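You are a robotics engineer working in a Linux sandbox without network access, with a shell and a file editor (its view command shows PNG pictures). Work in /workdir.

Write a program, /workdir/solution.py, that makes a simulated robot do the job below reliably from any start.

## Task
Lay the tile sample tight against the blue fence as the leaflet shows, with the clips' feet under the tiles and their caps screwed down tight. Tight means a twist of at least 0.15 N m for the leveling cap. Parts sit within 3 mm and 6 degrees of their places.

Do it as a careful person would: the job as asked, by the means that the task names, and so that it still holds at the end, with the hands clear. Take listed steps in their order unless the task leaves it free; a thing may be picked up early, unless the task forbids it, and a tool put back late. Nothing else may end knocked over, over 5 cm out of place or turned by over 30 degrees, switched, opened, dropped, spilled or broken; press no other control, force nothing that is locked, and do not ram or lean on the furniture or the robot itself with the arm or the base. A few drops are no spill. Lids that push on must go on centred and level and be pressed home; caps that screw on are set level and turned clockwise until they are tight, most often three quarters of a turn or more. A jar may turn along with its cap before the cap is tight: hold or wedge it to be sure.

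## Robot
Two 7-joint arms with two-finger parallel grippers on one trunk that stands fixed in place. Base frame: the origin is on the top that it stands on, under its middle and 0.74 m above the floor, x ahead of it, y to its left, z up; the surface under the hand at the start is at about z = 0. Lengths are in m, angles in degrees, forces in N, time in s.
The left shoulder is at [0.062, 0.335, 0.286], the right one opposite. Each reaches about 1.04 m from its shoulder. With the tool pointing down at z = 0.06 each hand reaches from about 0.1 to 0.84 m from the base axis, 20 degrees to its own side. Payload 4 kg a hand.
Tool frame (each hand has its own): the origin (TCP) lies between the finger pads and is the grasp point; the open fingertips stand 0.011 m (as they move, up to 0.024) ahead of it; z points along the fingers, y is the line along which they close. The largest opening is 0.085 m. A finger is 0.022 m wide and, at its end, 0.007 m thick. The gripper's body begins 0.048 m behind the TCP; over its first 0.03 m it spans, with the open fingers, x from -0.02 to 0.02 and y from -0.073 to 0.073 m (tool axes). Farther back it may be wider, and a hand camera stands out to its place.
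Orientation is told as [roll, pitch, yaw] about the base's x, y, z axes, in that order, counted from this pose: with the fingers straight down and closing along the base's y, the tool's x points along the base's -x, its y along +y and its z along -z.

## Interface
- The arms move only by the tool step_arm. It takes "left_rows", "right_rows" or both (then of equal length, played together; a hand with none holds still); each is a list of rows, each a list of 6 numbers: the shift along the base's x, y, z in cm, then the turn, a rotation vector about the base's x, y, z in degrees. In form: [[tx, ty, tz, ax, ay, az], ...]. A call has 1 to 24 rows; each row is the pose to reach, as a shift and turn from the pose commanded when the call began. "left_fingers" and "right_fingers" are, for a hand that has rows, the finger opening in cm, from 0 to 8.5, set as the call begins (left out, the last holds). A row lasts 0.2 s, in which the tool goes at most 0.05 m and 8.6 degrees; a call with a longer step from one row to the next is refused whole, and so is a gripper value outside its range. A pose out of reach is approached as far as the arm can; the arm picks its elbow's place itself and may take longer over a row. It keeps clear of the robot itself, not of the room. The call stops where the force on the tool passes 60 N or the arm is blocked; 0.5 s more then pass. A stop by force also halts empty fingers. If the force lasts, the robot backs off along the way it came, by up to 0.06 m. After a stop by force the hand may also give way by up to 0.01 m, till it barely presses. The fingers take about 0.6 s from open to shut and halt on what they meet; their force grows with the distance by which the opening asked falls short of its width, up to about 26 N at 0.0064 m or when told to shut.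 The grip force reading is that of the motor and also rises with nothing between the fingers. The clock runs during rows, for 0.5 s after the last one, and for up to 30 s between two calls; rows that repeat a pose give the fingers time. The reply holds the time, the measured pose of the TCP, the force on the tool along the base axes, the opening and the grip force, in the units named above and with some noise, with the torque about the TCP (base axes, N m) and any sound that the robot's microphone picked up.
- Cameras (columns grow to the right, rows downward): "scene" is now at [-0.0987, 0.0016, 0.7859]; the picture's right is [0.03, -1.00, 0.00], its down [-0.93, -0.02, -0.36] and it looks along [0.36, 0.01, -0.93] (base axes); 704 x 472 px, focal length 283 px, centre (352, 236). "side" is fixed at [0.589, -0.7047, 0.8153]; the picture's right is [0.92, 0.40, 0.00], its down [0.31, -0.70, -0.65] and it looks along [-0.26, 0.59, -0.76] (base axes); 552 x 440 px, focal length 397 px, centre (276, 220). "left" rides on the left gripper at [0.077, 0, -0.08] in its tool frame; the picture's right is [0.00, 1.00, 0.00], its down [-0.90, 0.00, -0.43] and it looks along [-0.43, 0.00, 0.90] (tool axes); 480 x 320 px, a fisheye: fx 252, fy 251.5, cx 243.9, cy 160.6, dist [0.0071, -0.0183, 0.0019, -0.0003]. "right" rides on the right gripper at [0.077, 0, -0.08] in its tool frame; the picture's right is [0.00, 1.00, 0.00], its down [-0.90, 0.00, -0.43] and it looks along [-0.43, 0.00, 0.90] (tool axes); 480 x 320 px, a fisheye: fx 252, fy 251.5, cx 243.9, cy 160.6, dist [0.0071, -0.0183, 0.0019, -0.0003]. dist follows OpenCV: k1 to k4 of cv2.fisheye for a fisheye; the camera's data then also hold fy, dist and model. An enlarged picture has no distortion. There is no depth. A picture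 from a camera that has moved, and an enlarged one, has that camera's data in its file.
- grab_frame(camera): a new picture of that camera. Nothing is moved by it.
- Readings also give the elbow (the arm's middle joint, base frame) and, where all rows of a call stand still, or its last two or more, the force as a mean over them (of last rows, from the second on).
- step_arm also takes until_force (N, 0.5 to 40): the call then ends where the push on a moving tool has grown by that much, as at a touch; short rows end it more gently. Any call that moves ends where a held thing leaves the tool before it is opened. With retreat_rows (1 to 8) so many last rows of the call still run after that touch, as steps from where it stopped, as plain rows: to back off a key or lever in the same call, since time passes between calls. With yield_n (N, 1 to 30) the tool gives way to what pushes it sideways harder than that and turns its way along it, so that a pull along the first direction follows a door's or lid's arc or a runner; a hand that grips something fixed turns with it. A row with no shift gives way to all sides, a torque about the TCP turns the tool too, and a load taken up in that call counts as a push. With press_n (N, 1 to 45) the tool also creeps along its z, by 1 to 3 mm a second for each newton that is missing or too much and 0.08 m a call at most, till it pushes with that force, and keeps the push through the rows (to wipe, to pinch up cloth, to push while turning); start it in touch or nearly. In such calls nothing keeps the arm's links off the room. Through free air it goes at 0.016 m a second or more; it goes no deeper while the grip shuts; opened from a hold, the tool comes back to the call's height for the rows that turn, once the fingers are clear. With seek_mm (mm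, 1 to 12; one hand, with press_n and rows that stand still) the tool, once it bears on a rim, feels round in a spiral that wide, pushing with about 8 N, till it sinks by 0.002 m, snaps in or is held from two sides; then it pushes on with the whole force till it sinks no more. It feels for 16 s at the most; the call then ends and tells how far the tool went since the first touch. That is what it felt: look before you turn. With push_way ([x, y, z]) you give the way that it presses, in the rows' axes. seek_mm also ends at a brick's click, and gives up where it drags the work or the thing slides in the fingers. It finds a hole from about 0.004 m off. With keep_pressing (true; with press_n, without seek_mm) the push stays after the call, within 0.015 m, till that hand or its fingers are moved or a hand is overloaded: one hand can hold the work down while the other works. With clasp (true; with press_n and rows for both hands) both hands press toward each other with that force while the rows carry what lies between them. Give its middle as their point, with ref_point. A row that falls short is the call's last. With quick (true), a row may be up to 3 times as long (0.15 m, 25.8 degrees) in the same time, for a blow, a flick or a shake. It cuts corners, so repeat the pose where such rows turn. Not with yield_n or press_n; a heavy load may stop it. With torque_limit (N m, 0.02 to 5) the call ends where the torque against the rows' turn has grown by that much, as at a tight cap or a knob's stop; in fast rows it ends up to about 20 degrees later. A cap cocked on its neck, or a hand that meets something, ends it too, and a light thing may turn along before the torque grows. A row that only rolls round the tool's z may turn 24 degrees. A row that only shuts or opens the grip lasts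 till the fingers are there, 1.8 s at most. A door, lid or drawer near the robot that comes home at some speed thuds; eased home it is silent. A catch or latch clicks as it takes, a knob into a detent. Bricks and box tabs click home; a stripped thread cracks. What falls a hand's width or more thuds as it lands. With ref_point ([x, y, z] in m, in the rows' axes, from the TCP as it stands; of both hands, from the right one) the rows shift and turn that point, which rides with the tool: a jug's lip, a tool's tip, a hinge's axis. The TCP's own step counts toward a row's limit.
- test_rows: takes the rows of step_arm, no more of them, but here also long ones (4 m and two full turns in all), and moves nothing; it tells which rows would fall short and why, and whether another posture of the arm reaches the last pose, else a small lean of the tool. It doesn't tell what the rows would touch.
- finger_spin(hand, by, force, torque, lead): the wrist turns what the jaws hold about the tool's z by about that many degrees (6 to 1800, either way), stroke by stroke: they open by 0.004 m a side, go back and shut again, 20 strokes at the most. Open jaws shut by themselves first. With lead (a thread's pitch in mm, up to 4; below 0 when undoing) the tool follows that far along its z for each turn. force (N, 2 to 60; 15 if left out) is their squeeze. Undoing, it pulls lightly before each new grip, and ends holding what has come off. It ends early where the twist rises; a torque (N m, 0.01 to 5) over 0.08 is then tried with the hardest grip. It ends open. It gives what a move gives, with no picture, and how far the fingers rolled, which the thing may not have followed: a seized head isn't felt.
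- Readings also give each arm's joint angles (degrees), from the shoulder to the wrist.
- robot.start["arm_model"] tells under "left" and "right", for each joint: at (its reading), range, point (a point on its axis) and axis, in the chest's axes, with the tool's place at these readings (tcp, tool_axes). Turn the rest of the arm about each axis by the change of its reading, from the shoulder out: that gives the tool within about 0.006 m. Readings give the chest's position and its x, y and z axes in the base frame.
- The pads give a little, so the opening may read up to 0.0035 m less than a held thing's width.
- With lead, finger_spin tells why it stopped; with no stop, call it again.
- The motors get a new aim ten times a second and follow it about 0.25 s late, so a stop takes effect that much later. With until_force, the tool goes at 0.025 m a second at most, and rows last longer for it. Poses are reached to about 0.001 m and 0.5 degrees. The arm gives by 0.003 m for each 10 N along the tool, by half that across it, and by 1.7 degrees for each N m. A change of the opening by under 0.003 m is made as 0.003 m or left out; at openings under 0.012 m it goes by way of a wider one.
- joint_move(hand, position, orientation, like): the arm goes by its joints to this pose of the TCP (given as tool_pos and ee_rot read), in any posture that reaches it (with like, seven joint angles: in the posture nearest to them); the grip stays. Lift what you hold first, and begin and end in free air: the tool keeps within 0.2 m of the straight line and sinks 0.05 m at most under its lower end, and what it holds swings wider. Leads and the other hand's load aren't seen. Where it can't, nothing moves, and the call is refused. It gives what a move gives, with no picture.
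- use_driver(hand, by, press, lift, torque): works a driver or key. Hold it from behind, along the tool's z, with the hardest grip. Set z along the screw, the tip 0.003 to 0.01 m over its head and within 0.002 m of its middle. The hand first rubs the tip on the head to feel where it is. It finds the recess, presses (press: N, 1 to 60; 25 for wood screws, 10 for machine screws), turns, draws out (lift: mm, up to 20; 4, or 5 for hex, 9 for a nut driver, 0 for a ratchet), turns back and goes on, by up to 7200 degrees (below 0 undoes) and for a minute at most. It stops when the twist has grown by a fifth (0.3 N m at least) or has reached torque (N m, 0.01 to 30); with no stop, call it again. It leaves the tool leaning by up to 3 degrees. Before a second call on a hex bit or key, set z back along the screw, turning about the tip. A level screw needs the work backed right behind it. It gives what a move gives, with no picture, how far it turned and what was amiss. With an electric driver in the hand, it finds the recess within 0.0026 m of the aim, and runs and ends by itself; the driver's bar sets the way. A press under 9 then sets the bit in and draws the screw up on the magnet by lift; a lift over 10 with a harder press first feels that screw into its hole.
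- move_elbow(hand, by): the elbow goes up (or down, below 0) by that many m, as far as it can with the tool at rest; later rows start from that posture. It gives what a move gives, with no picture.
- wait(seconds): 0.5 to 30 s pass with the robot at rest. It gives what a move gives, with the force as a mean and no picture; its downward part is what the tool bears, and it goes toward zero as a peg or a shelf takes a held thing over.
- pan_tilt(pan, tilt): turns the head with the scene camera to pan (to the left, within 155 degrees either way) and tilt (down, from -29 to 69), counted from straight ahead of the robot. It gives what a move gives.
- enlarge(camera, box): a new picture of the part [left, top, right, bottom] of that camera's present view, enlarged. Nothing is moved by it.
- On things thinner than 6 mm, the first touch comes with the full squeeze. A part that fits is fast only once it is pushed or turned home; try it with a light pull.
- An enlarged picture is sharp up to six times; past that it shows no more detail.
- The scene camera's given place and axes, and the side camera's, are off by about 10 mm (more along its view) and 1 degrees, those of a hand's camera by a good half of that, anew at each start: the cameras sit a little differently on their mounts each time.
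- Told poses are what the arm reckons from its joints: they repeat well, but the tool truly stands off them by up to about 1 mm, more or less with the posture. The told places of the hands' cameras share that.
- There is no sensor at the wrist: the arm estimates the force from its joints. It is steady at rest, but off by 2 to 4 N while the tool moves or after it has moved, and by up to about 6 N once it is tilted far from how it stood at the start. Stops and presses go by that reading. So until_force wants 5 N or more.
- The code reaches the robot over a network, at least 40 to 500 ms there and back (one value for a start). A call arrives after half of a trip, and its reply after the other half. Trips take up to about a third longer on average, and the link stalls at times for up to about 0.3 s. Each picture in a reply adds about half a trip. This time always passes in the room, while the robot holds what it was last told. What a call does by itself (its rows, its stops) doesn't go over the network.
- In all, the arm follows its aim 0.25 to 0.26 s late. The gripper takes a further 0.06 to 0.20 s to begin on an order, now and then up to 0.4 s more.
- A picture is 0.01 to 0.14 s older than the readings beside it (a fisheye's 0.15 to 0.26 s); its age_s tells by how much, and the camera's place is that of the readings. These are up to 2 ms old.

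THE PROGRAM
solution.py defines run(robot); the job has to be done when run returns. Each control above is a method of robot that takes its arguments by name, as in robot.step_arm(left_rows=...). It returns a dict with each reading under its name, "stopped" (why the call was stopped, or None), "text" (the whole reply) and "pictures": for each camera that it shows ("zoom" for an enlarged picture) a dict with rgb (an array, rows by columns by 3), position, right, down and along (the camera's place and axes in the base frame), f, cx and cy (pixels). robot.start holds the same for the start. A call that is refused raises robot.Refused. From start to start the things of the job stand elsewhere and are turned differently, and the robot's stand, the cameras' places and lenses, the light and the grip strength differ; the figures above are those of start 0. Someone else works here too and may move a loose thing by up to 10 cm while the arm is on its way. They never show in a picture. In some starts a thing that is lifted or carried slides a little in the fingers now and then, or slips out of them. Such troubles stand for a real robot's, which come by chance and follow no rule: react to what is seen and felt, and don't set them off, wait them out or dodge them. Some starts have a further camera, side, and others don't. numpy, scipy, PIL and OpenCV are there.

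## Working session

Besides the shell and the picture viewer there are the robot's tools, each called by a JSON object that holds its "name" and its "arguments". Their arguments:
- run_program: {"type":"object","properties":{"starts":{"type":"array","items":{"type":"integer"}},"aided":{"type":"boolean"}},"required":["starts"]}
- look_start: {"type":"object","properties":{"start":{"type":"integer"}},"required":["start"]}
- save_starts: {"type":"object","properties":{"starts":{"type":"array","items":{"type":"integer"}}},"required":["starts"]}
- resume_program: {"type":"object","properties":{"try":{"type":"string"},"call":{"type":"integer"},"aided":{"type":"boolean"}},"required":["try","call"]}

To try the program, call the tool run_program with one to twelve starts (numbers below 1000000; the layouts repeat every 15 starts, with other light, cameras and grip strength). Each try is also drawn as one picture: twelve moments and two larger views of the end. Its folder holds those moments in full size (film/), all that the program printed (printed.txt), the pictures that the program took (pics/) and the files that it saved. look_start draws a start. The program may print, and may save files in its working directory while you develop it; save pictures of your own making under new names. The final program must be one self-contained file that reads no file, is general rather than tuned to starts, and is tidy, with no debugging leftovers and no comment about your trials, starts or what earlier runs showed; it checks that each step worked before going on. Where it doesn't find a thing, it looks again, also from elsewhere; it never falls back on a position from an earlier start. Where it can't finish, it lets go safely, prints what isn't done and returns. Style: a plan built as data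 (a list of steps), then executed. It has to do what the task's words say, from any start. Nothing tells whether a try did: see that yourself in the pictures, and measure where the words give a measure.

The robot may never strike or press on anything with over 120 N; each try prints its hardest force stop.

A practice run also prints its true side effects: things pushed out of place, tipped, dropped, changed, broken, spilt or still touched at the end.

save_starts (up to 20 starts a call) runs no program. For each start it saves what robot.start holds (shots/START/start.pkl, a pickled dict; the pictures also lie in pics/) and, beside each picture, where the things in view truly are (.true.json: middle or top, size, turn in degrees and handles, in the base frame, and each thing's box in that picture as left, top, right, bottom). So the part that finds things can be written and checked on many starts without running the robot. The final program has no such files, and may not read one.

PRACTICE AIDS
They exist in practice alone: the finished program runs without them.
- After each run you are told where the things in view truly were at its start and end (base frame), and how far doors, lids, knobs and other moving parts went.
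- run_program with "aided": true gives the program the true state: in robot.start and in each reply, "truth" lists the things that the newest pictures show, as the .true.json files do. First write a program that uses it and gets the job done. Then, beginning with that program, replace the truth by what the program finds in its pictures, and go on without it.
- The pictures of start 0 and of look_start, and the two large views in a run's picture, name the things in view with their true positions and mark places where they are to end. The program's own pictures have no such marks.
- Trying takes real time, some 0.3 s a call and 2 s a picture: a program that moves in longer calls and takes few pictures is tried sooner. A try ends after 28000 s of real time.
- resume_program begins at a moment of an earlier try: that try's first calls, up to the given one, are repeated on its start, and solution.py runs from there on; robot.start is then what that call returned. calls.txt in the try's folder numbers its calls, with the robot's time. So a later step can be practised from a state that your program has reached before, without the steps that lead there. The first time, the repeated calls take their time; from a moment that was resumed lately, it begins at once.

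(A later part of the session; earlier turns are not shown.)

```bash
cd /workdir && cat src/30_room.py src/40_arm.py
```

```text
# ------------------------------------------------------------------------- reach and obstacles

SIDES = {"left": 1, "right": -1}
UPPER_ARM, FOREARM, HAND = 0.4208, 0.3143, 0.3095
ARM_RADIUS = 0.047
WIDE_OPEN = 0.070
CRUISE = 0.072          # a hand and its load travel no lower than this
HOVER = CRUISE + 0.012  # from here a hand looks at a part before taking it
ABOVE_ALL = 0.31        # nothing on or near the table is as tall


def shoulder(side):
    return np.array([0.06, 0.33 * SIDES[side], 0.286])


def parking_pose(side):
    x, y, _ = shoulder(side) + apply(turn(z=40 * SIDES[side]), [0.44, 0, 0])
    return flat(x, y, 0.34, -50 * SIDES[side]) @ DOWN


class Posture:
    """How an arm reaches each of several tool poses, with its elbow straight up."""

    def __init__(self, side, poses):
        poses = np.reshape(poses, (-1, 4, 4))
        self.wrists = poses[:, :3, 3] - HAND * poses[:, :3, 2]
        x, y, z = (self.wrists - shoulder(side)).T
        span = np.sqrt(x * x + y * y + z * z)

        def corner(a, b, opposite):
            return np.arccos(np.clip((a * a + b * b - opposite ** 2) / (2 * a * b), -1, 1))

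        swing = np.arctan2(y, x)
        pitch = np.arctan2(np.hypot(x, y), z) - corner(UPPER_ARM, span, FOREARM)
        bend = np.pi - corner(UPPER_ARM, FOREARM, span)
        upper = Rotation.from_euler("ZY", np.c_[swing, pitch])
        self.elbows = shoulder(side) + upper.apply([0, 0, UPPER_ARM])
        forearm = Rotation.from_euler("ZY", np.c_[swing, pitch + bend]).as_matrix()
        w = forearm.transpose(0, 2, 1) @ poses[:, :3, :3] * [-1, -1, 1]
        twist, nod = np.arctan2(w[:, 1, 2], w[:, 0, 2]), np.arccos(np.clip(w[:, 2, 2], -1, 1))
        roll = np.arctan2(w[:, 2, 1], -w[:, 2, 0])
        s = SIDES[side]
        self.joints = np.degrees(np.c_[-s * swing, pitch, 0 * pitch, bend, s * twist, nod, s * roll])
        swing, _, _, bend, twist, nod, roll = abs(self.joints).T
        self.possible = ((swing < 165) & (bend > 14) & (bend < 143.5) & (twist < 125)
                         & (nod > 5) & (nod < 110) & (roll < 168))
        near_limits = [(bend - 133) / 10, (38 - bend) / 15, (roll - 135) / 20, (20 - nod) / 15,
                       (twist - 80) / 40]
        self.strain = np.where(self.possible, (np.maximum(near_limits, 0) ** 2).sum(0), np.inf)

    def is_smooth(self):
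        """Whether the arm can go through the poses one after the other."""
        return self.possible.all() and abs(np.diff(self.joints[:, 6])).max(initial=0) < 60


def line(a, b, step=0.02):
    return np.linspace(a, b, int(np.linalg.norm(np.subtract(b, a)) / step) + 2)


def robot_bodies(side):
    """What of the robot itself is in this arm's way, as (points, distance to keep) pairs."""
    other = "left" if side == "right" else "right"
    parked = Posture(other, parking_pose(other))
    joints = [shoulder(other), parked.elbows[0], parked.wrists[0]]
    columns = [line(shoulder(s) * [1, 1, 0], shoulder(s) + [0, 0, 0.02], 0.015) for s in SIDES]
    return [(post(0.052, 0.0, 0.06, 0.012), 0.010),
            (filled((-0.115, 0.08), (-0.03, 0.03), (0.095, 0.115), 0.015), 0.012),
            (line([0, 0, 0.06], [0, 0, 0.10]), 0.045),
            (line([0, 0, 0.11], [-0.16, 0, 0.74]), 0.034),
            (np.vstack(columns), 0.060),
            (np.vstack([line(a, b) for a, b in zip(joints, joints[1:])]), 0.08),
            (line(parked.wrists[0], parking_pose(other)[:3, 3] + [0, 0, 0.06]), 0.12)]


def leaflet_cloud():
    up = spread(0, 1, 0.065)
    faces = [np.c_[foot + (-LEAFLET_LEAN - foot) * up, 0 * up, LEAFLET_HEIGHT * up]
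             for foot in (0.0, -0.07, -0.13, -LEAFLET_DEPTH)]
    return np.vstack([np.vstack(faces) + [0, y, 0] for y in spread(-0.21, 0.21, 0.02)])


def within(polygon, points):
    """How far each point lies inside a convex polygon; negative outside."""
    sides = np.roll(polygon, -1, 0) - polygon
    inward = sides[:, ::-1] * [-1, 1] / np.maximum(np.linalg.norm(sides, axis=1, keepdims=True), 1e-9)
    return ((np.asarray(points)[..., None, :2] - polygon) * inward).sum(-1).min(-1)


def box_distance(points, boxes):
    outside = np.maximum(np.maximum(boxes[:, 0] - points[:, None], points[:, None] - boxes[:, 1]), 0)
    return np.sqrt((outside ** 2).sum(-1).min(1))


@dataclass
class Load:
    """A part in a hand."""
    kind: Kind
    grip: np.ndarray        # the tool's pose in the part's frame
    width: float


def extremes(gap, load=None):
    """The corners of the hand and of what it holds, in the tool frame."""
    points = [corners(b) for b in hand_boxes(gap)]
    if load:
        points.append(apply(inv(load.grip), corners(load.kind.bounds)))
    return np.vstack(points)


def raised(pose, height, gap, load=None, way=UP):
    """The pose, shifted along `way` till the hand's lowest point is at this height."""
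    return shift(*way / way[2] * (height - apply(pose, extremes(gap, load))[:, 2].min())) @ pose


class Obstacles:
    """All that one arm has to keep clear of."""

    def __init__(self, side, board, leaflet, table, clouds):
        self.side, self.board, self.table = side, board, table
        tall = robot_bodies(side) + [(apply(leaflet, leaflet_cloud()), 0.018)]
        fences = np.vstack([filled(*f, (FENCE_TOP, FENCE_TOP), 0.007) for f in FENCES])
        clouds = [apply(board, fences), *clouds]
        groups = tall + [(cloud, 0.0025) for cloud in clouds]
        self.from_above = cKDTree(np.vstack(clouds)[:, :2])
        self.points = np.vstack([points for points, _ in groups])
        self.margins = np.concatenate([np.full(len(points), margin) for points, margin in groups])
        self.tree = cKDTree(self.points)
        self.tall = np.arange(len(self.points)) < sum(len(points) for points, _ in tall)
        own_column = np.linalg.norm(self.points[:, :2] - shoulder(side)[:2], axis=1) < 0.001
        self.tall &= ~own_column

    def over_ground(self, points):
        """Whether the points are above the bed and the table, and high up where the table ends."""
        x, y, _ = apply(inv(self.board), points).T
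        over_bed = (abs(x - np.mean(BED[0])) < np.ptp(BED[0]) / 2 + 0.005) \
            & (abs(y - np.mean(BED[1])) < np.ptp(BED[1]) / 2 + 0.005)
        ground = np.where(within(self.table, points) < -0.09, 0.28, RIB_TOP * over_bed)
        return (points[:, 2] > ground + 0.0005).all()

    def room(self, poses, gap, load=None, wanted=0.0):
        """The least spare distance of the arm to any obstacle; the search ends below `wanted`."""
        boxes, outermost = hand_boxes(gap), extremes(gap)
        posture = Posture(self.side, poses)
        least = 0.05
        for pose, wrist, elbow in zip(np.reshape(poses, (-1, 4, 4)), posture.wrists, posture.elbows):
            if not self.over_ground(np.vstack([apply(pose, outermost), wrist - [0, 0, ARM_RADIUS]])):
                return -1.0
            near = self.tree.query_ball_point(apply(pose, [0, 0, -0.06]), 0.24)
            local = apply(inv(pose), self.points[near])
            spare = [box_distance(local, boxes) - self.margins[near]]
            if load:
                spare.append(box_distance(apply(load.grip, local), load.kind.bounds[None]) - self.margins[near])
            for a, b in ((apply(pose, [0, 0, -0.19]), wrist), (wrist, elbow)):
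                offsets = self.points[self.tall] - a
                along = np.clip(offsets @ (b - a) / ((b - a) @ (b - a)), 0, 1)
                distance = np.linalg.norm(offsets - along[:, None] * (b - a), axis=1)
                spare.append(distance - self.margins[self.tall] - ARM_RADIUS)
            least = min(least, np.concatenate(spare).min())
            if least < wanted:
                break
        return least

    def hazard(self, path, load):
        """A measure of the harm that the load could do or take if it fell on this path."""
        clouds = np.array([apply(pose @ inv(load.grip), load.kind.cloud) for pose in path])
        over_things = self.from_above.query(clouds[..., :2])[0].min(1) < 0.02
        to_edge = within(self.table, clouds.mean(1))
        return (1 + 3 * over_things + 10 * ramp(-to_edge, -0.12, -0.04) + 60 * (clouds[..., 2].min(1) - CRUISE)).sum()

    def can_descend(self, pose, gap, way=UP):
        """Whether the hand can come down to this pose, and leave it, along `way`."""
        path = [pose] + straight(pose, raised(pose, HOVER, gap, way=way), 0.012)
        return Posture(self.side, path).possible.all() and self.room(path, gap) >= 0


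# ---------------------------------------------------------------------------------------- paths

def straight(start, goal, step=0.04, angle=7.5, least=1):
    """Evenly spaced poses after `start`, up to `goal`."""
    way, about = goal[:3, 3] - start[:3, 3], turn_vector(goal @ inv(start))
    n = int(max(least, np.ceil(np.linalg.norm(way) / step), np.ceil(np.linalg.norm(about) / angle)))
    return [placed(turn(*about * i / n) @ start, start[:3, 3] + way * i / n) for i in range(1, n + 1)]


def polar(side, pose):
    """A tool pose as seen from the shoulder: the wrist's bearing and distance, the tool's height,
    its lean (two numbers) and its roll."""
    x, y, _ = apply(pose, [0, 0, -HAND]) - shoulder(side)
    bearing = np.degrees(np.arctan2(y, x))
    local = turn(z=-bearing) @ pose @ DOWN
    tip = tipping(local)
    return np.array([bearing, np.hypot(x, y), pose[2, 3], tip[0], tip[1], heading(turn(*-tip) @ local)])


def sweep(side, start, goal, turns, bulge, height, outermost):
    """A path round the shoulder that keeps the hand's outermost points above `height`."""
    a, b = polar(side, start), polar(side, goal)
    b[5] = a[5] + wrap(b[5] - a[5]) + 360 * turns
    share = np.linspace(0, 1, 240)
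    bearing, radius, z, tip_x, tip_y, roll = (a + share[:, None] * (b - a)).T
    radius = np.maximum(radius + bulge * np.sin(np.pi * share), min(a[1], b[1], 0.255))
    swing = Rotation.from_rotvec(np.outer(bearing, [0, 0, 1]), degrees=True)
    rotations = (swing * Rotation.from_rotvec(np.c_[tip_x, tip_y, 0 * z], degrees=True)
                 * Rotation.from_rotvec(np.outer(roll, [0, 0, 1]), degrees=True))
    poses = np.tile(np.eye(4), (len(z), 1, 1))
    poses[:, :3, :3] = rotations.as_matrix() @ DOWN[:3, :3]
    z = np.maximum(z, height - (poses[:, 2, :3] @ outermost.T).min(1))
    stretch = max(0.70, *(np.linalg.norm(apply(pose, [0, 0, -HAND]) - shoulder(side)) for pose in (start, goal)))
    radius = np.minimum(radius, np.sqrt(stretch ** 2 - (z - HAND * poses[:, 2, 2] - shoulder(side)[2]) ** 2))
    poses[:, :3, 3] = shoulder(side) + swing.apply(np.outer(radius, [1, 0, 0])) + HAND * poses[:, :3, 2]
    poses[:, 2, 3] = z
    effort = np.maximum(np.linalg.norm(np.diff(poses[:, :3, 3], axis=0), axis=1) / 0.04,
                        np.degrees((rotations[1:] * rotations[:-1].inv()).magnitude()) / 7.0)
    done = np.r_[0, np.cumsum(effort + 1e-9)]
    rows = np.searchsorted(done, np.linspace(0, done[-1], int(done[-1]) + 2)[1:-1])
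    return [poses[0], *poses[rows], poses[-1]]


def legs(start, goal):
    """A straight stretch of a path with a pause at either end, so that no corner is cut."""
    return [start, *straight(start, goal), goal] if np.linalg.norm((goal - start)[:3, 3]) > 0.002 else []


def routes(obstacles, start, goal, gap, load):
    """Yields free paths from one pose to another, the plainest first: up, across and down."""
    side, outermost = obstacles.side, extremes(gap, load)

    def aloft(pose):
        return max(pose, raised(pose, CRUISE, gap, load), key=lambda p: p[2, 3])

    def is_safe(path):
        """A load is carried low and over the table."""
        points = np.array(path)[:, :3, 3]
        return not load or (within(obstacles.table, points).min() > inset and points[:, 2].max() < 0.21)

    def link(a, b, turns, bulge=0.0, height=CRUISE):
        across = sweep(side, a, b, turns, bulge, height, outermost)
        path = legs(a, across[0]) + across[1:] + legs(across[-1], b)
        free = (Posture(side, path[min(2, len(path) - 1):]).is_smooth() and is_safe(path)
                and obstacles.room(path, gap, load, wanted) >= wanted)
        return path if free else None

    def any_link(a, b):
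        return link(a, b, 0) or link(a, b, 1) or link(a, b, -1)

    first, last = aloft(start), aloft(goal)
    up, down = legs(start, first), legs(last, goal)
    wanted = min(0.010, obstacles.room([first, last], gap, load, -1.0) - 0.002)
    inset = min(0.07, *within(obstacles.table, [first[:3, 3], last[:3, 3]])) - 0.015
    detours = sorted(itertools.product((0, 1, -1), (0, -0.07, 0.07, -0.15, 0.15), (CRUISE, 0.14, 0.21)),
                     key=lambda d: 0.02 * abs(d[0]) + 0.6 * abs(d[1]) + d[2])
    paths = filter(None, (link(first, last, *detour) for detour in detours))
    for path in sorted(paths, key=lambda p: obstacles.hazard(p, load)) if load else paths:
        yield up + path + down

    # In a tight spot, grow trees of free paths out from both ends till they meet.
    random = np.random.default_rng(0)
    heads, tails = [(first, up)], [(last, down)]
    for i in range(400):
        tree = (heads, tails)[i % 2]
        pose, known = tree[random.integers(len(tree))]
        stop = aloft(placed(turn(z=random.normal(0, 35)) @ pose, pose[:3, 3] + random.normal(0, 0.07, 3)))
        if Posture(side, stop).strain[0] > 2 or obstacles.room([stop], gap, load) < wanted:
            continue
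        path = any_link(pose, stop) if tree is heads else any_link(stop, pose)
        if path:
            tree.append((stop, known + path + [stop] if tree is heads else [stop] + path + known))
            pairs = [(tree[-1], tail) for tail in tails] if tree is heads else [(head, tree[-1]) for head in heads]
            for (a, before), (b, after) in sorted(pairs, key=lambda pair: apart(pair[0][0], pair[1][0]))[:3]:
                path = any_link(a, b)
                if path:
                    yield before + path + after

# ----------------------------------------------------------------------------------------- arms

class Setback(Exception):
    """Something went otherwise than planned; the step can be tried again."""


class Askew(Setback):
    """The part has slid in the hand."""


class Arm:
    """One arm with its hand and camera."""

    def __init__(self, robot, side):
        self.robot, self.side = robot, side
        self.note(robot.start)
        self.aim = self.pose                    # the pose last commanded
        self.lens = robot.start["pictures"][side]
        self.camera = inv(self.pose) @ View.told_pose(self.lens)
        self.mount = np.eye(4)                  # the camera's error of mounting
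        self.table_colour = USUAL_TABLE_COLOUR
        self.board = None                       # the board's pose as this arm reckons it
        self.load = None
        self.dropped = None                     # a part that slipped out, about where it did
        self.parked = False
        self.way_out = UP                       # how the hand leaves the spot where it is

    def note(self, reply):
        pose = shift(*reply[self.side + "_tool_pos"])
        pose[:3, :3] = Rotation.from_euler("xyz", reply[self.side + "_ee_rot"], degrees=True).as_matrix()
        self.pose = pose @ DOWN
        self.time = reply["time_s"]
        self.gap = reply[self.side + "_finger_gap"]
        self.twist = reply[self.side + "_torque"][2]
        self.joints = np.array(reply[self.side + "_joint angles"])
        self.elbow = np.array(reply[self.side + "_elbow"])

    def held(self):
        return Part(self.load.kind, self.pose @ inv(self.load.grip))

    def rows(self, poses, base):
        rows, last = [], np.zeros(3)
        for pose in poses:
            about = turn_vector(pose @ inv(base))
            other_way = about * (1 - 360 / max(np.linalg.norm(about), 1e-9))
            last = min(about, other_way, key=lambda v: np.linalg.norm(v - last))
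            rows.append(np.r_[100 * (pose - base)[:3, 3], last].round(4).tolist())
        return {self.side + "_rows": rows}

    def play(self, poses, base, gap=None, **options):
        """Goes through the poses, taking `base` for the present one. True if a limit in the options ends it."""
        if gap is not None:
            options[self.side + "_fingers"] = round(100 * gap, 2)
        self.parked = False
        for first in range(0, len(poses), 24):
            reply = self.robot.step_arm(**self.rows(poses[first:first + 24], base), **options)
            self.note(reply)
            base = self.aim = poses[first:first + 24][-1]
            stopped = reply["stopped"] or ""
            if stopped or "press_n" in options:
                self.aim = self.pose
            if self.load and ("left the tool" in stopped or self.gap < 0.7 * self.load.width):
                self.dropped, self.load = self.held(), None
                raise Setback(f"the {self.dropped.kind.name} slipped out of the fingers")
            if "asked" in stopped:
                return True
            if stopped:
                raise Setback(f"the {self.side} arm {stopped}")
        return False

    def follow(self, path, gap=None):
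        """Moves through free air and comes to rest."""
        # The joints stick a little, so only half of a small gap between aim and pose is to be trusted.
        near = np.linalg.norm((self.aim - self.pose)[:3, 3]) < 0.0015
        halfway = straight(self.pose, self.aim, angle=180, least=2)[0]
        self.play(path + path[-1:], halfway if near else self.pose, gap)
        miss = inv(path[-1]) @ self.pose
        if np.linalg.norm(miss[:3, 3]) > 0.004 or np.linalg.norm(turn_vector(miss)) > 2.5:
            self.aim = self.pose
            raise Setback(f"the {self.side} arm fell short of its pose")

    def glide(self, goal, gap=None, step=0.03):
        self.follow(straight(self.pose, goal, step), gap)

    def settle(self, goal):
        """Moves to a pose close by, and once more if it misses it by much."""
        self.glide(goal, step=0.015)
        if apart(self.pose, goal) > 0.0008:
            self.glide(goal)

    def bear(self, way, step=0.002, **options):
        """Shifts the tool from its commanded pose, as it must while it touches something."""
        return self.play(straight(self.aim, shift(*way) @ self.aim, step), self.aim, **options)

    def lower(self, depth, force=6.0):
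        """Sinks by `depth`, against its way out, or till it meets something. Returns how far it stopped short."""
        bottom, way = self.pose[2, 3] - depth, self.way_out / self.way_out[2]
        for _ in range(4):
            before = self.pose[2, 3]
            if not self.bear(way * (bottom - before), 0.004, until_force=force):
                break
            if before - self.pose[2, 3] < 0.0015 or self.pose[2, 3] - bottom < 0.0025:
                break
            self.bear(way * 0.0008)       # the force reading wanders, so a touch has to repeat
        return self.pose[2, 3] - bottom

    def fingers(self, gap):
        self.play([self.aim], self.aim, gap)

    def wait_till(self, time):
        while time - self.time > 0.6:
            self.note(self.robot.wait(seconds=min(30.0, time - self.time)))

    def release(self, gap):
        self.load = None
        self.fingers(gap)

    def rise(self, height=CRUISE):
        goal = raised(self.pose, height, self.gap, self.load, self.way_out)
        if goal[2, 3] > self.pose[2, 3] + 0.001:
            self.glide(goal, step=0.02)
        self.way_out = UP

    def can_follow(self, path):
        picked = np.unique(np.linspace(0, len(path) - 1, 24).round().astype(int))
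        reply = self.robot.test_rows(**self.rows([path[i] for i in picked], self.pose))
        return "every row is in reach" in reply["text"]

    def mend_posture(self):
        """Brings the elbow back up if it has wandered aside."""
        if Posture(self.side, self.pose).elbows[0, 2] - self.elbow[2] > 0.02:
            self.note(self.robot.move_elbow(hand=self.side, by=0.2))
            self.aim = self.pose

    def is_twisted(self):
        """Whether the joints hold the tool in another way than the paths are planned for."""
        return abs(self.joints[2]) > 95 or abs(self.joints[4]) > 150 or self.joints[5] < -15 or self.joints[1] < -8

    def withdraw(self, goal):
        """Goes to a pose high above everything, and gets the joints as the paths are planned for."""
        self.rise(ABOVE_ALL)
        paths = [sweep(self.side, self.pose, goal, turns, 0, ABOVE_ALL, extremes(self.gap)) for turns in (0, 1, -1)]
        for path in [] if self.is_twisted() else paths:
            posture = Posture(self.side, path[min(4, len(path) - 1):])
            if posture.is_smooth() and abs(posture.joints[0, 6] - self.joints[6]) < 100 and self.can_follow(path):
                return self.follow(path)
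        self.rise(ABOVE_ALL + 0.09)
        high = shift(z=0.08) @ goal
        angles = Rotation.from_matrix((high @ DOWN)[:3, :3]).as_euler("xyz", degrees=True)
        self.note(self.robot.joint_move(hand=self.side, position=high[:3, 3].tolist(), orientation=angles.tolist(),
                                        like=Posture(self.side, high).joints[0].tolist()))
        self.aim = self.pose
        self.glide(goal)

    def picture(self, around=None, half=None):
        """A picture of the hand's camera: plain, or enlarged to `half` pixels round a point."""
        def as_view(picture):
            return View(picture, self.pose, self.pose @ self.camera, self.time).correct(self.mount)

        if half is None:
            reply = self.robot.grab_frame(camera=self.side)
        else:
            reply = self.robot.enlarge(camera=self.side, box=as_view(self.lens).frame(around, half))
        self.time = reply.get("time_s", self.time)
        view = as_view(reply["pictures"][self.side if half is None else "zoom"])
        view.set_table_colour(self.table_colour)
        return view.hide([apply(self.pose, corners(b)) for b in hand_boxes(self.gap)[:BOXES_IN_SIGHT]])

    def close_view(self, part):
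        """A picture that shows a part near the fingers as large as it can."""
        if part.kind is GREEN:
            return self.picture()
        return self.picture(part.middle, 240 if part.kind is CREAM else 105)
```

```bash
cd /workdir && cat src/50_bench.py
```

```text
# ---------------------------------------------------------------------------- the robot's bench

# A point of the board to look at, the tool's height and the angle of the last joint.
CALIBRATION_VIEWS = [*(((0.05, 0.08, 0), 0.22, roll) for roll in (-110, 0, 110)),
                     ((-0.01, 0.245, 0), 0.095, 110), ((0.014, 0.008, 0), 0.095, 110),
                     ((0.014, 0.008, 0), 0.095, -50), ((0.1775, -0.01, 0), 0.095, -110)]


def on_board(board, points, margin=0.0):
    """Whether any of the points is over the bed."""
    low, high = np.transpose(BED)
    points = apply(inv(board), points)[..., :2]
    return ((points > low - margin) & (points < high + margin)).all(-1).any()


def offsets(place, pose):
    """How far each corner of a part in this pose is out from its place, along x and along y."""
    ends = corners(place.kind.bounds) * place.kind.is_tile
    return (apply(aligned(pose, 180), ends) - apply(place.pose, ends))[:, :2]


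def as_laid(place, pose):
    """The pose set level, if a part in it only needs pushing or screwing to be at this place; else None."""
    kind, middle = place.kind, apply(pose, place.kind.middle)
    z = middle[2] - kind.middle[2]
    level = flat(*middle[:2], z if kind is CAP else place.z, wrap(heading(pose), kind.period))
    low, high = offsets(place, level).min(0), offsets(place, level).max(0)
    if kind is CAP:
        fits = np.hypot(*high) < 0.004 and z < THREAD_START + 0.004
    elif kind is CLIP:
        fits = -0.003 < high[0] < 0.035 and abs(high[1]) < 0.003 and abs(z - place.z) < 0.002
    else:
        fits = low.min() > -0.0025 and high[0] < 0.07 and high[1] < 0.15 and abs(z - place.z) < 0.0022
    return level if fits and abs(heading(level)) < (12 if kind is CLIP else 25) and pose[2, 2] > 0.99 else None


class Bench:
    """What the robot knows of its table, and how it looks at it and gets about over it."""

    def __init__(self, robot):
        self.robot = robot
        self.arms = [Arm(robot, side) for side in SIDES]
        self.board = None
        self.leaflet = self.table = None        # in the board's frame
        self.loose = []                         # the parts that are yet to be laid
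        self.laid = {}                          # place -> its part's pose in the board's frame
        self.missing = []                       # parts to look for, in the poses last known

    def parts(self, board):
        return self.loose + [Part(place.kind, board @ pose) for place, pose in self.laid.items()]

    def count(self, kind):
        return sum(part.kind is kind for part in self.parts(self.board))

    def next_place(self, kind):
        return min((place for place in PLACES if place.kind is kind), key=lambda place: place in self.laid)

    def lose(self, thing, complaint):
        """Gives up what is known of a loose part, or of the part at a place. Returns the setback to raise."""
        if thing in self.laid:
            thing = Part(thing.kind, self.board @ self.laid.pop(thing))
        self.loose = [part for part in self.loose if part is not thing]
        self.missing.append(thing)
        return Setback(f"the {thing.kind.name} {complaint}")

    # Getting about

    def outline_of_table(self):
        return apply(self.board, self.table)[:, :2]

    def obstacles(self, arm, without=()):
        board = self.board if arm.board is None else arm.board
        clouds = [part.cloud for part in self.loose if part not in without]
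        clouds += [apply(board @ pose, place.kind.cloud) for place, pose in self.laid.items() if place not in without]
        return Obstacles(arm.side, board, board @ self.leaflet, self.outline_of_table(), clouds)

    def effort(self, arm, poses):
        """A measure of how far and how awkward each pose is for this arm."""
        poses = np.reshape(poses, (-1, 4, 4))
        posture = Posture(arm.side, poses)
        swap = any(not other.parked for other in self.arms if other is not arm)
        across = np.maximum(0, -SIDES[arm.side] * poses[:, 1, 3] - 0.08)
        return (posture.strain + np.linalg.norm(poses[:, :3, 3] - arm.pose[:3, 3], axis=1)
                + abs(posture.joints[:, 6] - arm.joints[6]) / 400 + 0.5 * swap + 5 * across)

    def by_ease(self, options):
        """Sorts (drawback, arm, pose, ...) options, drops those out of reach, and leaves off the drawback."""
        costs = np.array([option[0] for option in options], float)
        for arm in self.arms:
            own = [i for i, option in enumerate(options) if option[1] is arm]
            if own:
                costs[own] += self.effort(arm, [options[i][2] for i in own])
        return [options[i][1:] for i in np.argsort(costs)[:np.isfinite(costs).sum()]]

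    def route(self, arm, goal, gap):
        """A free path that the arm can follow, or None."""
        arm.mend_posture()
        paths = routes(self.obstacles(arm), arm.pose, goal, gap, arm.load)
        return next(filter(arm.can_follow, itertools.islice(paths, 6)), None)

    def travel(self, arm, goal, gap=None):
        """Takes a hand to a pose through free air, with the other one out of the way."""
        for other in self.arms:
            if other is not arm:
                self.park(other)
        if gap is not None and abs(gap - arm.gap) > 0.003:
            arm.rise()
        path = self.route(arm, goal, max(arm.gap, gap or 0))
        if path is None and not arm.parked and not arm.load:
            self.park(arm)
            path = self.route(arm, goal, max(arm.gap, gap or 0))
        if path is None:
            raise Setback(f"the {arm.side} hand has no free way")
        arm.follow(path, gap)

    def park(self, arm):
        """Takes a hand out of the way of the other one and of the head's view."""
        if not arm.parked:
            goal = parking_pose(arm.side)
            path = self.route(arm, goal, arm.gap) if self.leaflet is not None else None
            if path:
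                arm.follow(path)
            else:
                arm.withdraw(goal)
            if arm.is_twisted():
                arm.withdraw(goal)
            arm.mend_posture()
            arm.parked = True

    # Looking

    def view_point(self, point, height, arms=None, yaws=range(0, 360, 20), roll=None, unlike=()):
        """Brings a hand's camera to where it has a good view of the point. Returns the arm."""
        options = []
        for arm in arms or self.arms:
            stands = list(itertools.product(yaws, (0.2, 0.45, -0.1), (0, 0.4, -0.4, 0.8, -0.8), (1, 1.5)))
            poses = [flat(*point[:2], height * up, yaw) @ shift(back * height, aside * height) @ DOWN
                     for yaw, back, aside, up in stands]
            _, back, aside, up = np.transpose(stands)
            drawbacks = 2 * abs(back - 0.2) + 2 * abs(aside) + up
            if roll is not None:
                drawbacks += abs(Posture(arm.side, poses).joints[:, 6] - roll) / 60
            for view in unlike:
                distances = np.linalg.norm((poses @ arm.camera)[:, :2, 3] - view.origin[:2], axis=1)
                drawbacks += 4 * ramp(-distances, -0.16, 0.0)
            options += [(drawback, arm, pose) for drawback, pose in zip(drawbacks, poses)]
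        obstacles = functools.cache(self.obstacles)
        for arm, pose in self.by_ease(options):
            if obstacles(arm).room([pose], WIDE_OPEN) > 0.012:
                self.travel(arm, pose, WIDE_OPEN)
                return arm
        raise Setback("no hand can look there")

    def overview(self, pan=0):
        """A picture of the whole table from the head, set right by the board's screws."""
        for arm in self.arms:
            self.park(arm)
        self.robot.pan_tilt(pan=pan, tilt=68)
        view = View(self.robot.grab_frame(camera="scene")["pictures"]["scene"], np.eye(4))
        known = any(arm.board is not None for arm in self.arms)
        board = self.board if known else find_board(view)
        if board is None:
            raise Setback("the blue fence is not in sight")
        middle = apply(board, BOARD_MIDDLE)
        frame = view.frame(middle, 0.24 * view.focal[0] / np.linalg.norm(middle - view.origin))
        close = View(self.robot.enlarge(camera="scene", box=frame)["pictures"]["zoom"], np.eye(4))
        close.set_table_colour(view.set_table_colour(table_colour([view], board)))
        screws = find_screws(close, board)
        if len(screws) < 3:
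            raise Setback("the screws of the fence are not in sight")
        mount, self.board, _ = solve_mount([(close, screws)], board, view.origin, known)
        view.correct(mount)
        hull = find_table(view, self.board)
        self.table = apply(inv(self.board), np.c_[hull, np.zeros(len(hull))])
        self.leaflet = inv(self.board) @ find_leaflet(view, self.board)
        return view

    def calibrate(self, arm):
        """Learns how a hand's camera truly sits, and where the board is, from views of the screws."""
        board, views = self.board, []
        for spot, height, roll in CALIBRATION_VIEWS:
            self.view_point(apply(board, spot), height, [arm], roll=roll)
            views.append(arm.picture())
            if height > 0.15:
                arm.table_colour = table_colour(views, board)
            for view in views:
                view.set_table_colour(arm.table_colour)
            sightings = [(view, find_screws(view, board)) for view in views]
            if sum(len(found) for _, found in sightings) >= 6:
                arm.mount, board, miss = solve_mount(sightings, self.board, arm.camera[:3, 3])
        if sum(bool(found) for _, found in sightings) < len(views) - 2 or miss > 0.001:
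            raise Setback(f"the {arm.side} camera doesn't show the fence's screws well")
        self.board = arm.board = board

    def note_parts(self, view, middle, half):
        """Brings the list of standing parts up to date with a picture. Returns those that it shows."""
        view.hide([apply(self.board @ self.leaflet, LEAFLET_HULL)], grow=3)
        standing = [part for part in self.loose if part.stands]
        view = view.without(part for part in self.loose if not part.stands)
        seen = []
        for found in find_parts(view, middle, half, standing):
            if on_board(self.board, found.cloud, -0.008) or within(self.outline_of_table(), found.middle) < 0:
                continue
            same = [part for part in standing if part.kind is found.kind and part not in seen
                    and apart(part.pose, found.pose) < 0.9 * min(part.kind.size[:2])]
            part = min(same, key=lambda p: apart(p.pose, found.pose), default=found)
            part.pose = aligned(found.pose, part.kind.period, heading(part.pose))
            seen.append(part)
        self.loose = seen + [part for part in self.loose if part not in seen and not is_gone(view, part)]
        return seen

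    def look(self, arm, part):
        """Looks at the parts round a standing one. Returns those that show."""
        view = arm.picture(part.middle, 240) if part.kind is CREAM else arm.picture()
        return self.note_parts(view, part.middle, 0.2)

    def strange_spots(self, view, kind):
        """Where a picture shows a kind's colour that none of the known parts accounts for, the largest first."""
        view = view.without(part for part in self.parts(self.board) if part.kind is kind)
        spots = sorted(colour_spots(view, kind, 0.020), key=lambda spot: -spot[1])
        return [point for point, area in spots if 0.15 < area / np.prod(kind.size[:2]) < 4
                and within(self.outline_of_table(), point) > 0]

    def study(self, arm, kind, point):
        """A picture of a spot, without the things that could be taken for a part of this kind there."""
        view = arm.picture() if kind.is_tile else arm.picture(point, 105)
        view.hide([apply(self.board @ self.leaflet, LEAFLET_HULL)])
        return view.without(part for part in self.parts(arm.board) if part.kind is kind or not part.kind.is_tile)

    def note_drifting(self, arm, view, kind, point):
        """Notes a clip or cap that lies on its side in this picture and is still on the move. True if there is one."""
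        first = find_lying(view, kind, point)
        if first.agreement < 0.7 or on_board(self.board, Part(kind, first.pose).cloud, -0.004):
            return False
        arm.wait_till(view.time + 3.0)
        later = self.study(arm, kind, point)
        before, after = Part(kind, first.pose), Part(kind, fit([later], kind, first.pose, doubt=0.010).pose)
        way = after.middle - before.middle
        if np.linalg.norm(way) > 0.0012:
            self.loose.append(Part(kind, after.pose, way / (later.time - view.time), later.time))
        return np.linalg.norm(way) > 0.0012

    def examine(self, kind, point):
        """Looks at a spot from three sides, and notes the part that lies there, however it does."""
        arms, views = self.arms, []
        for _ in range(3):
            arms = [self.view_point(point, 0.14 if kind.is_tile else 0.11, arms, unlike=views)]
            views.append(self.study(arms[0], kind, point))
            if len(views) == 1 and not kind.is_tile and self.note_drifting(arms[0], views[0], kind, point):
                return
        result = locate(views, kind, point)
        if result.agreement < 0.55 or result.in_sight < 0.25:
            return
        free = [place for place in PLACES if place not in self.laid]
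        for place in (p for p in free if p.kind is kind and (p is free[0] or kind is CAP)):
            pose = as_laid(place, inv(arms[0].board) @ result.pose)
            if pose is not None:
                self.laid[place] = pose
                return
        part = Part(kind, result.pose)
        if part.pose[2, 2] > 0.99 and part.middle[2] < kind.middle[2] + 0.0025:
            part.pose = fit(views, kind, flat(*part.middle[:2], 0, heading(part.pose)), doubt=0.003).pose
        self.loose.append(part)

    def take_stock(self, point):
        """Finds out anew how the parts round a point lie."""
        def in_plain_sight(part):
            return (np.linalg.norm(part.middle - point) < 0.12
                    and view.read(view.clear, view.project(part.cloud)).mean() > 0.8)

        view = self.view_point(point, 0.19).picture()
        known = list(self.loose)
        seen = self.note_parts(view, point, 0.25)
        self.loose = [part for part in self.loose if part in known and (part in seen or not in_plain_sight(part))]
        for kind in KINDS:
            for spot in self.strange_spots(view, kind):
                if (np.linalg.norm(spot - point) < 0.22 and (self.count(kind) < NEEDED[kind] or not kind.is_tile)
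                        and any(np.linalg.norm(spot - s) < 0.01 for s in self.strange_spots(view, kind))):
                    self.examine(kind, spot)

    def search(self, kind, wanted):
        """Looks till so many parts of a kind are known: from the head, then with the hands where the
        head sees that colour and where it sees least."""
        view = self.overview()
        middle = apply(self.board, BOARD_MIDDLE)
        self.note_parts(view, middle, 0.7)
        patch = filled((-0.07, 0.07), (-0.07, 0.07), (0, 0), 0.02)
        spots = [spot for spot in middle * [1, 1, 0] + filled((-0.6, 0.6), (-0.6, 0.6), (0, 0), 0.15)
                 if within(self.outline_of_table(), spot) > 0.02 and apply(inv(self.board @ self.leaflet), spot)[0] > 0]
        spots.sort(key=lambda spot: view.read(view.likeness("table"), view.project(spot + patch)).mean())
        for spot in self.strange_spots(view, kind)[:4] + spots:
            if self.count(kind) < wanted:
                with contextlib.suppress(Setback):
                    self.take_stock(spot)
        if self.count(kind) < wanted:
            raise Trouble(f"no {kind.name} is to be found where a hand can take it")

    def find_missing(self):
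        while self.missing:
            part = self.missing[-1]
            with contextlib.suppress(Setback):
                self.take_stock(part.middle * [1, 1, 0])
            if self.count(part.kind) < NEEDED[part.kind]:
                self.search(part.kind, NEEDED[part.kind])
            self.missing.pop()

    def hide_laid(self, view, arm, kinds):
        """Leaves the laid clips' stems or the laid caps out of a picture's measurements."""
        view.hide([apply(arm.board @ pose, np.vstack(place.kind.pieces[-1 - (place.kind is CAP):])[::3])
                   for place, pose in self.laid.items() if place.kind in kinds], grow=4)

    def measure(self, place, view, arm, model=None, freedoms=ON_A_LEVEL):
        """Updates a laid part's pose from a picture. False if it doesn't show there."""
        model = model or place.kind
        result = fit([view], model, arm.board @ self.laid[place], freedoms, doubt=0.005)
        if result.good:
            self.laid[place] = inv(arm.board) @ result.pose
        return result.good
```

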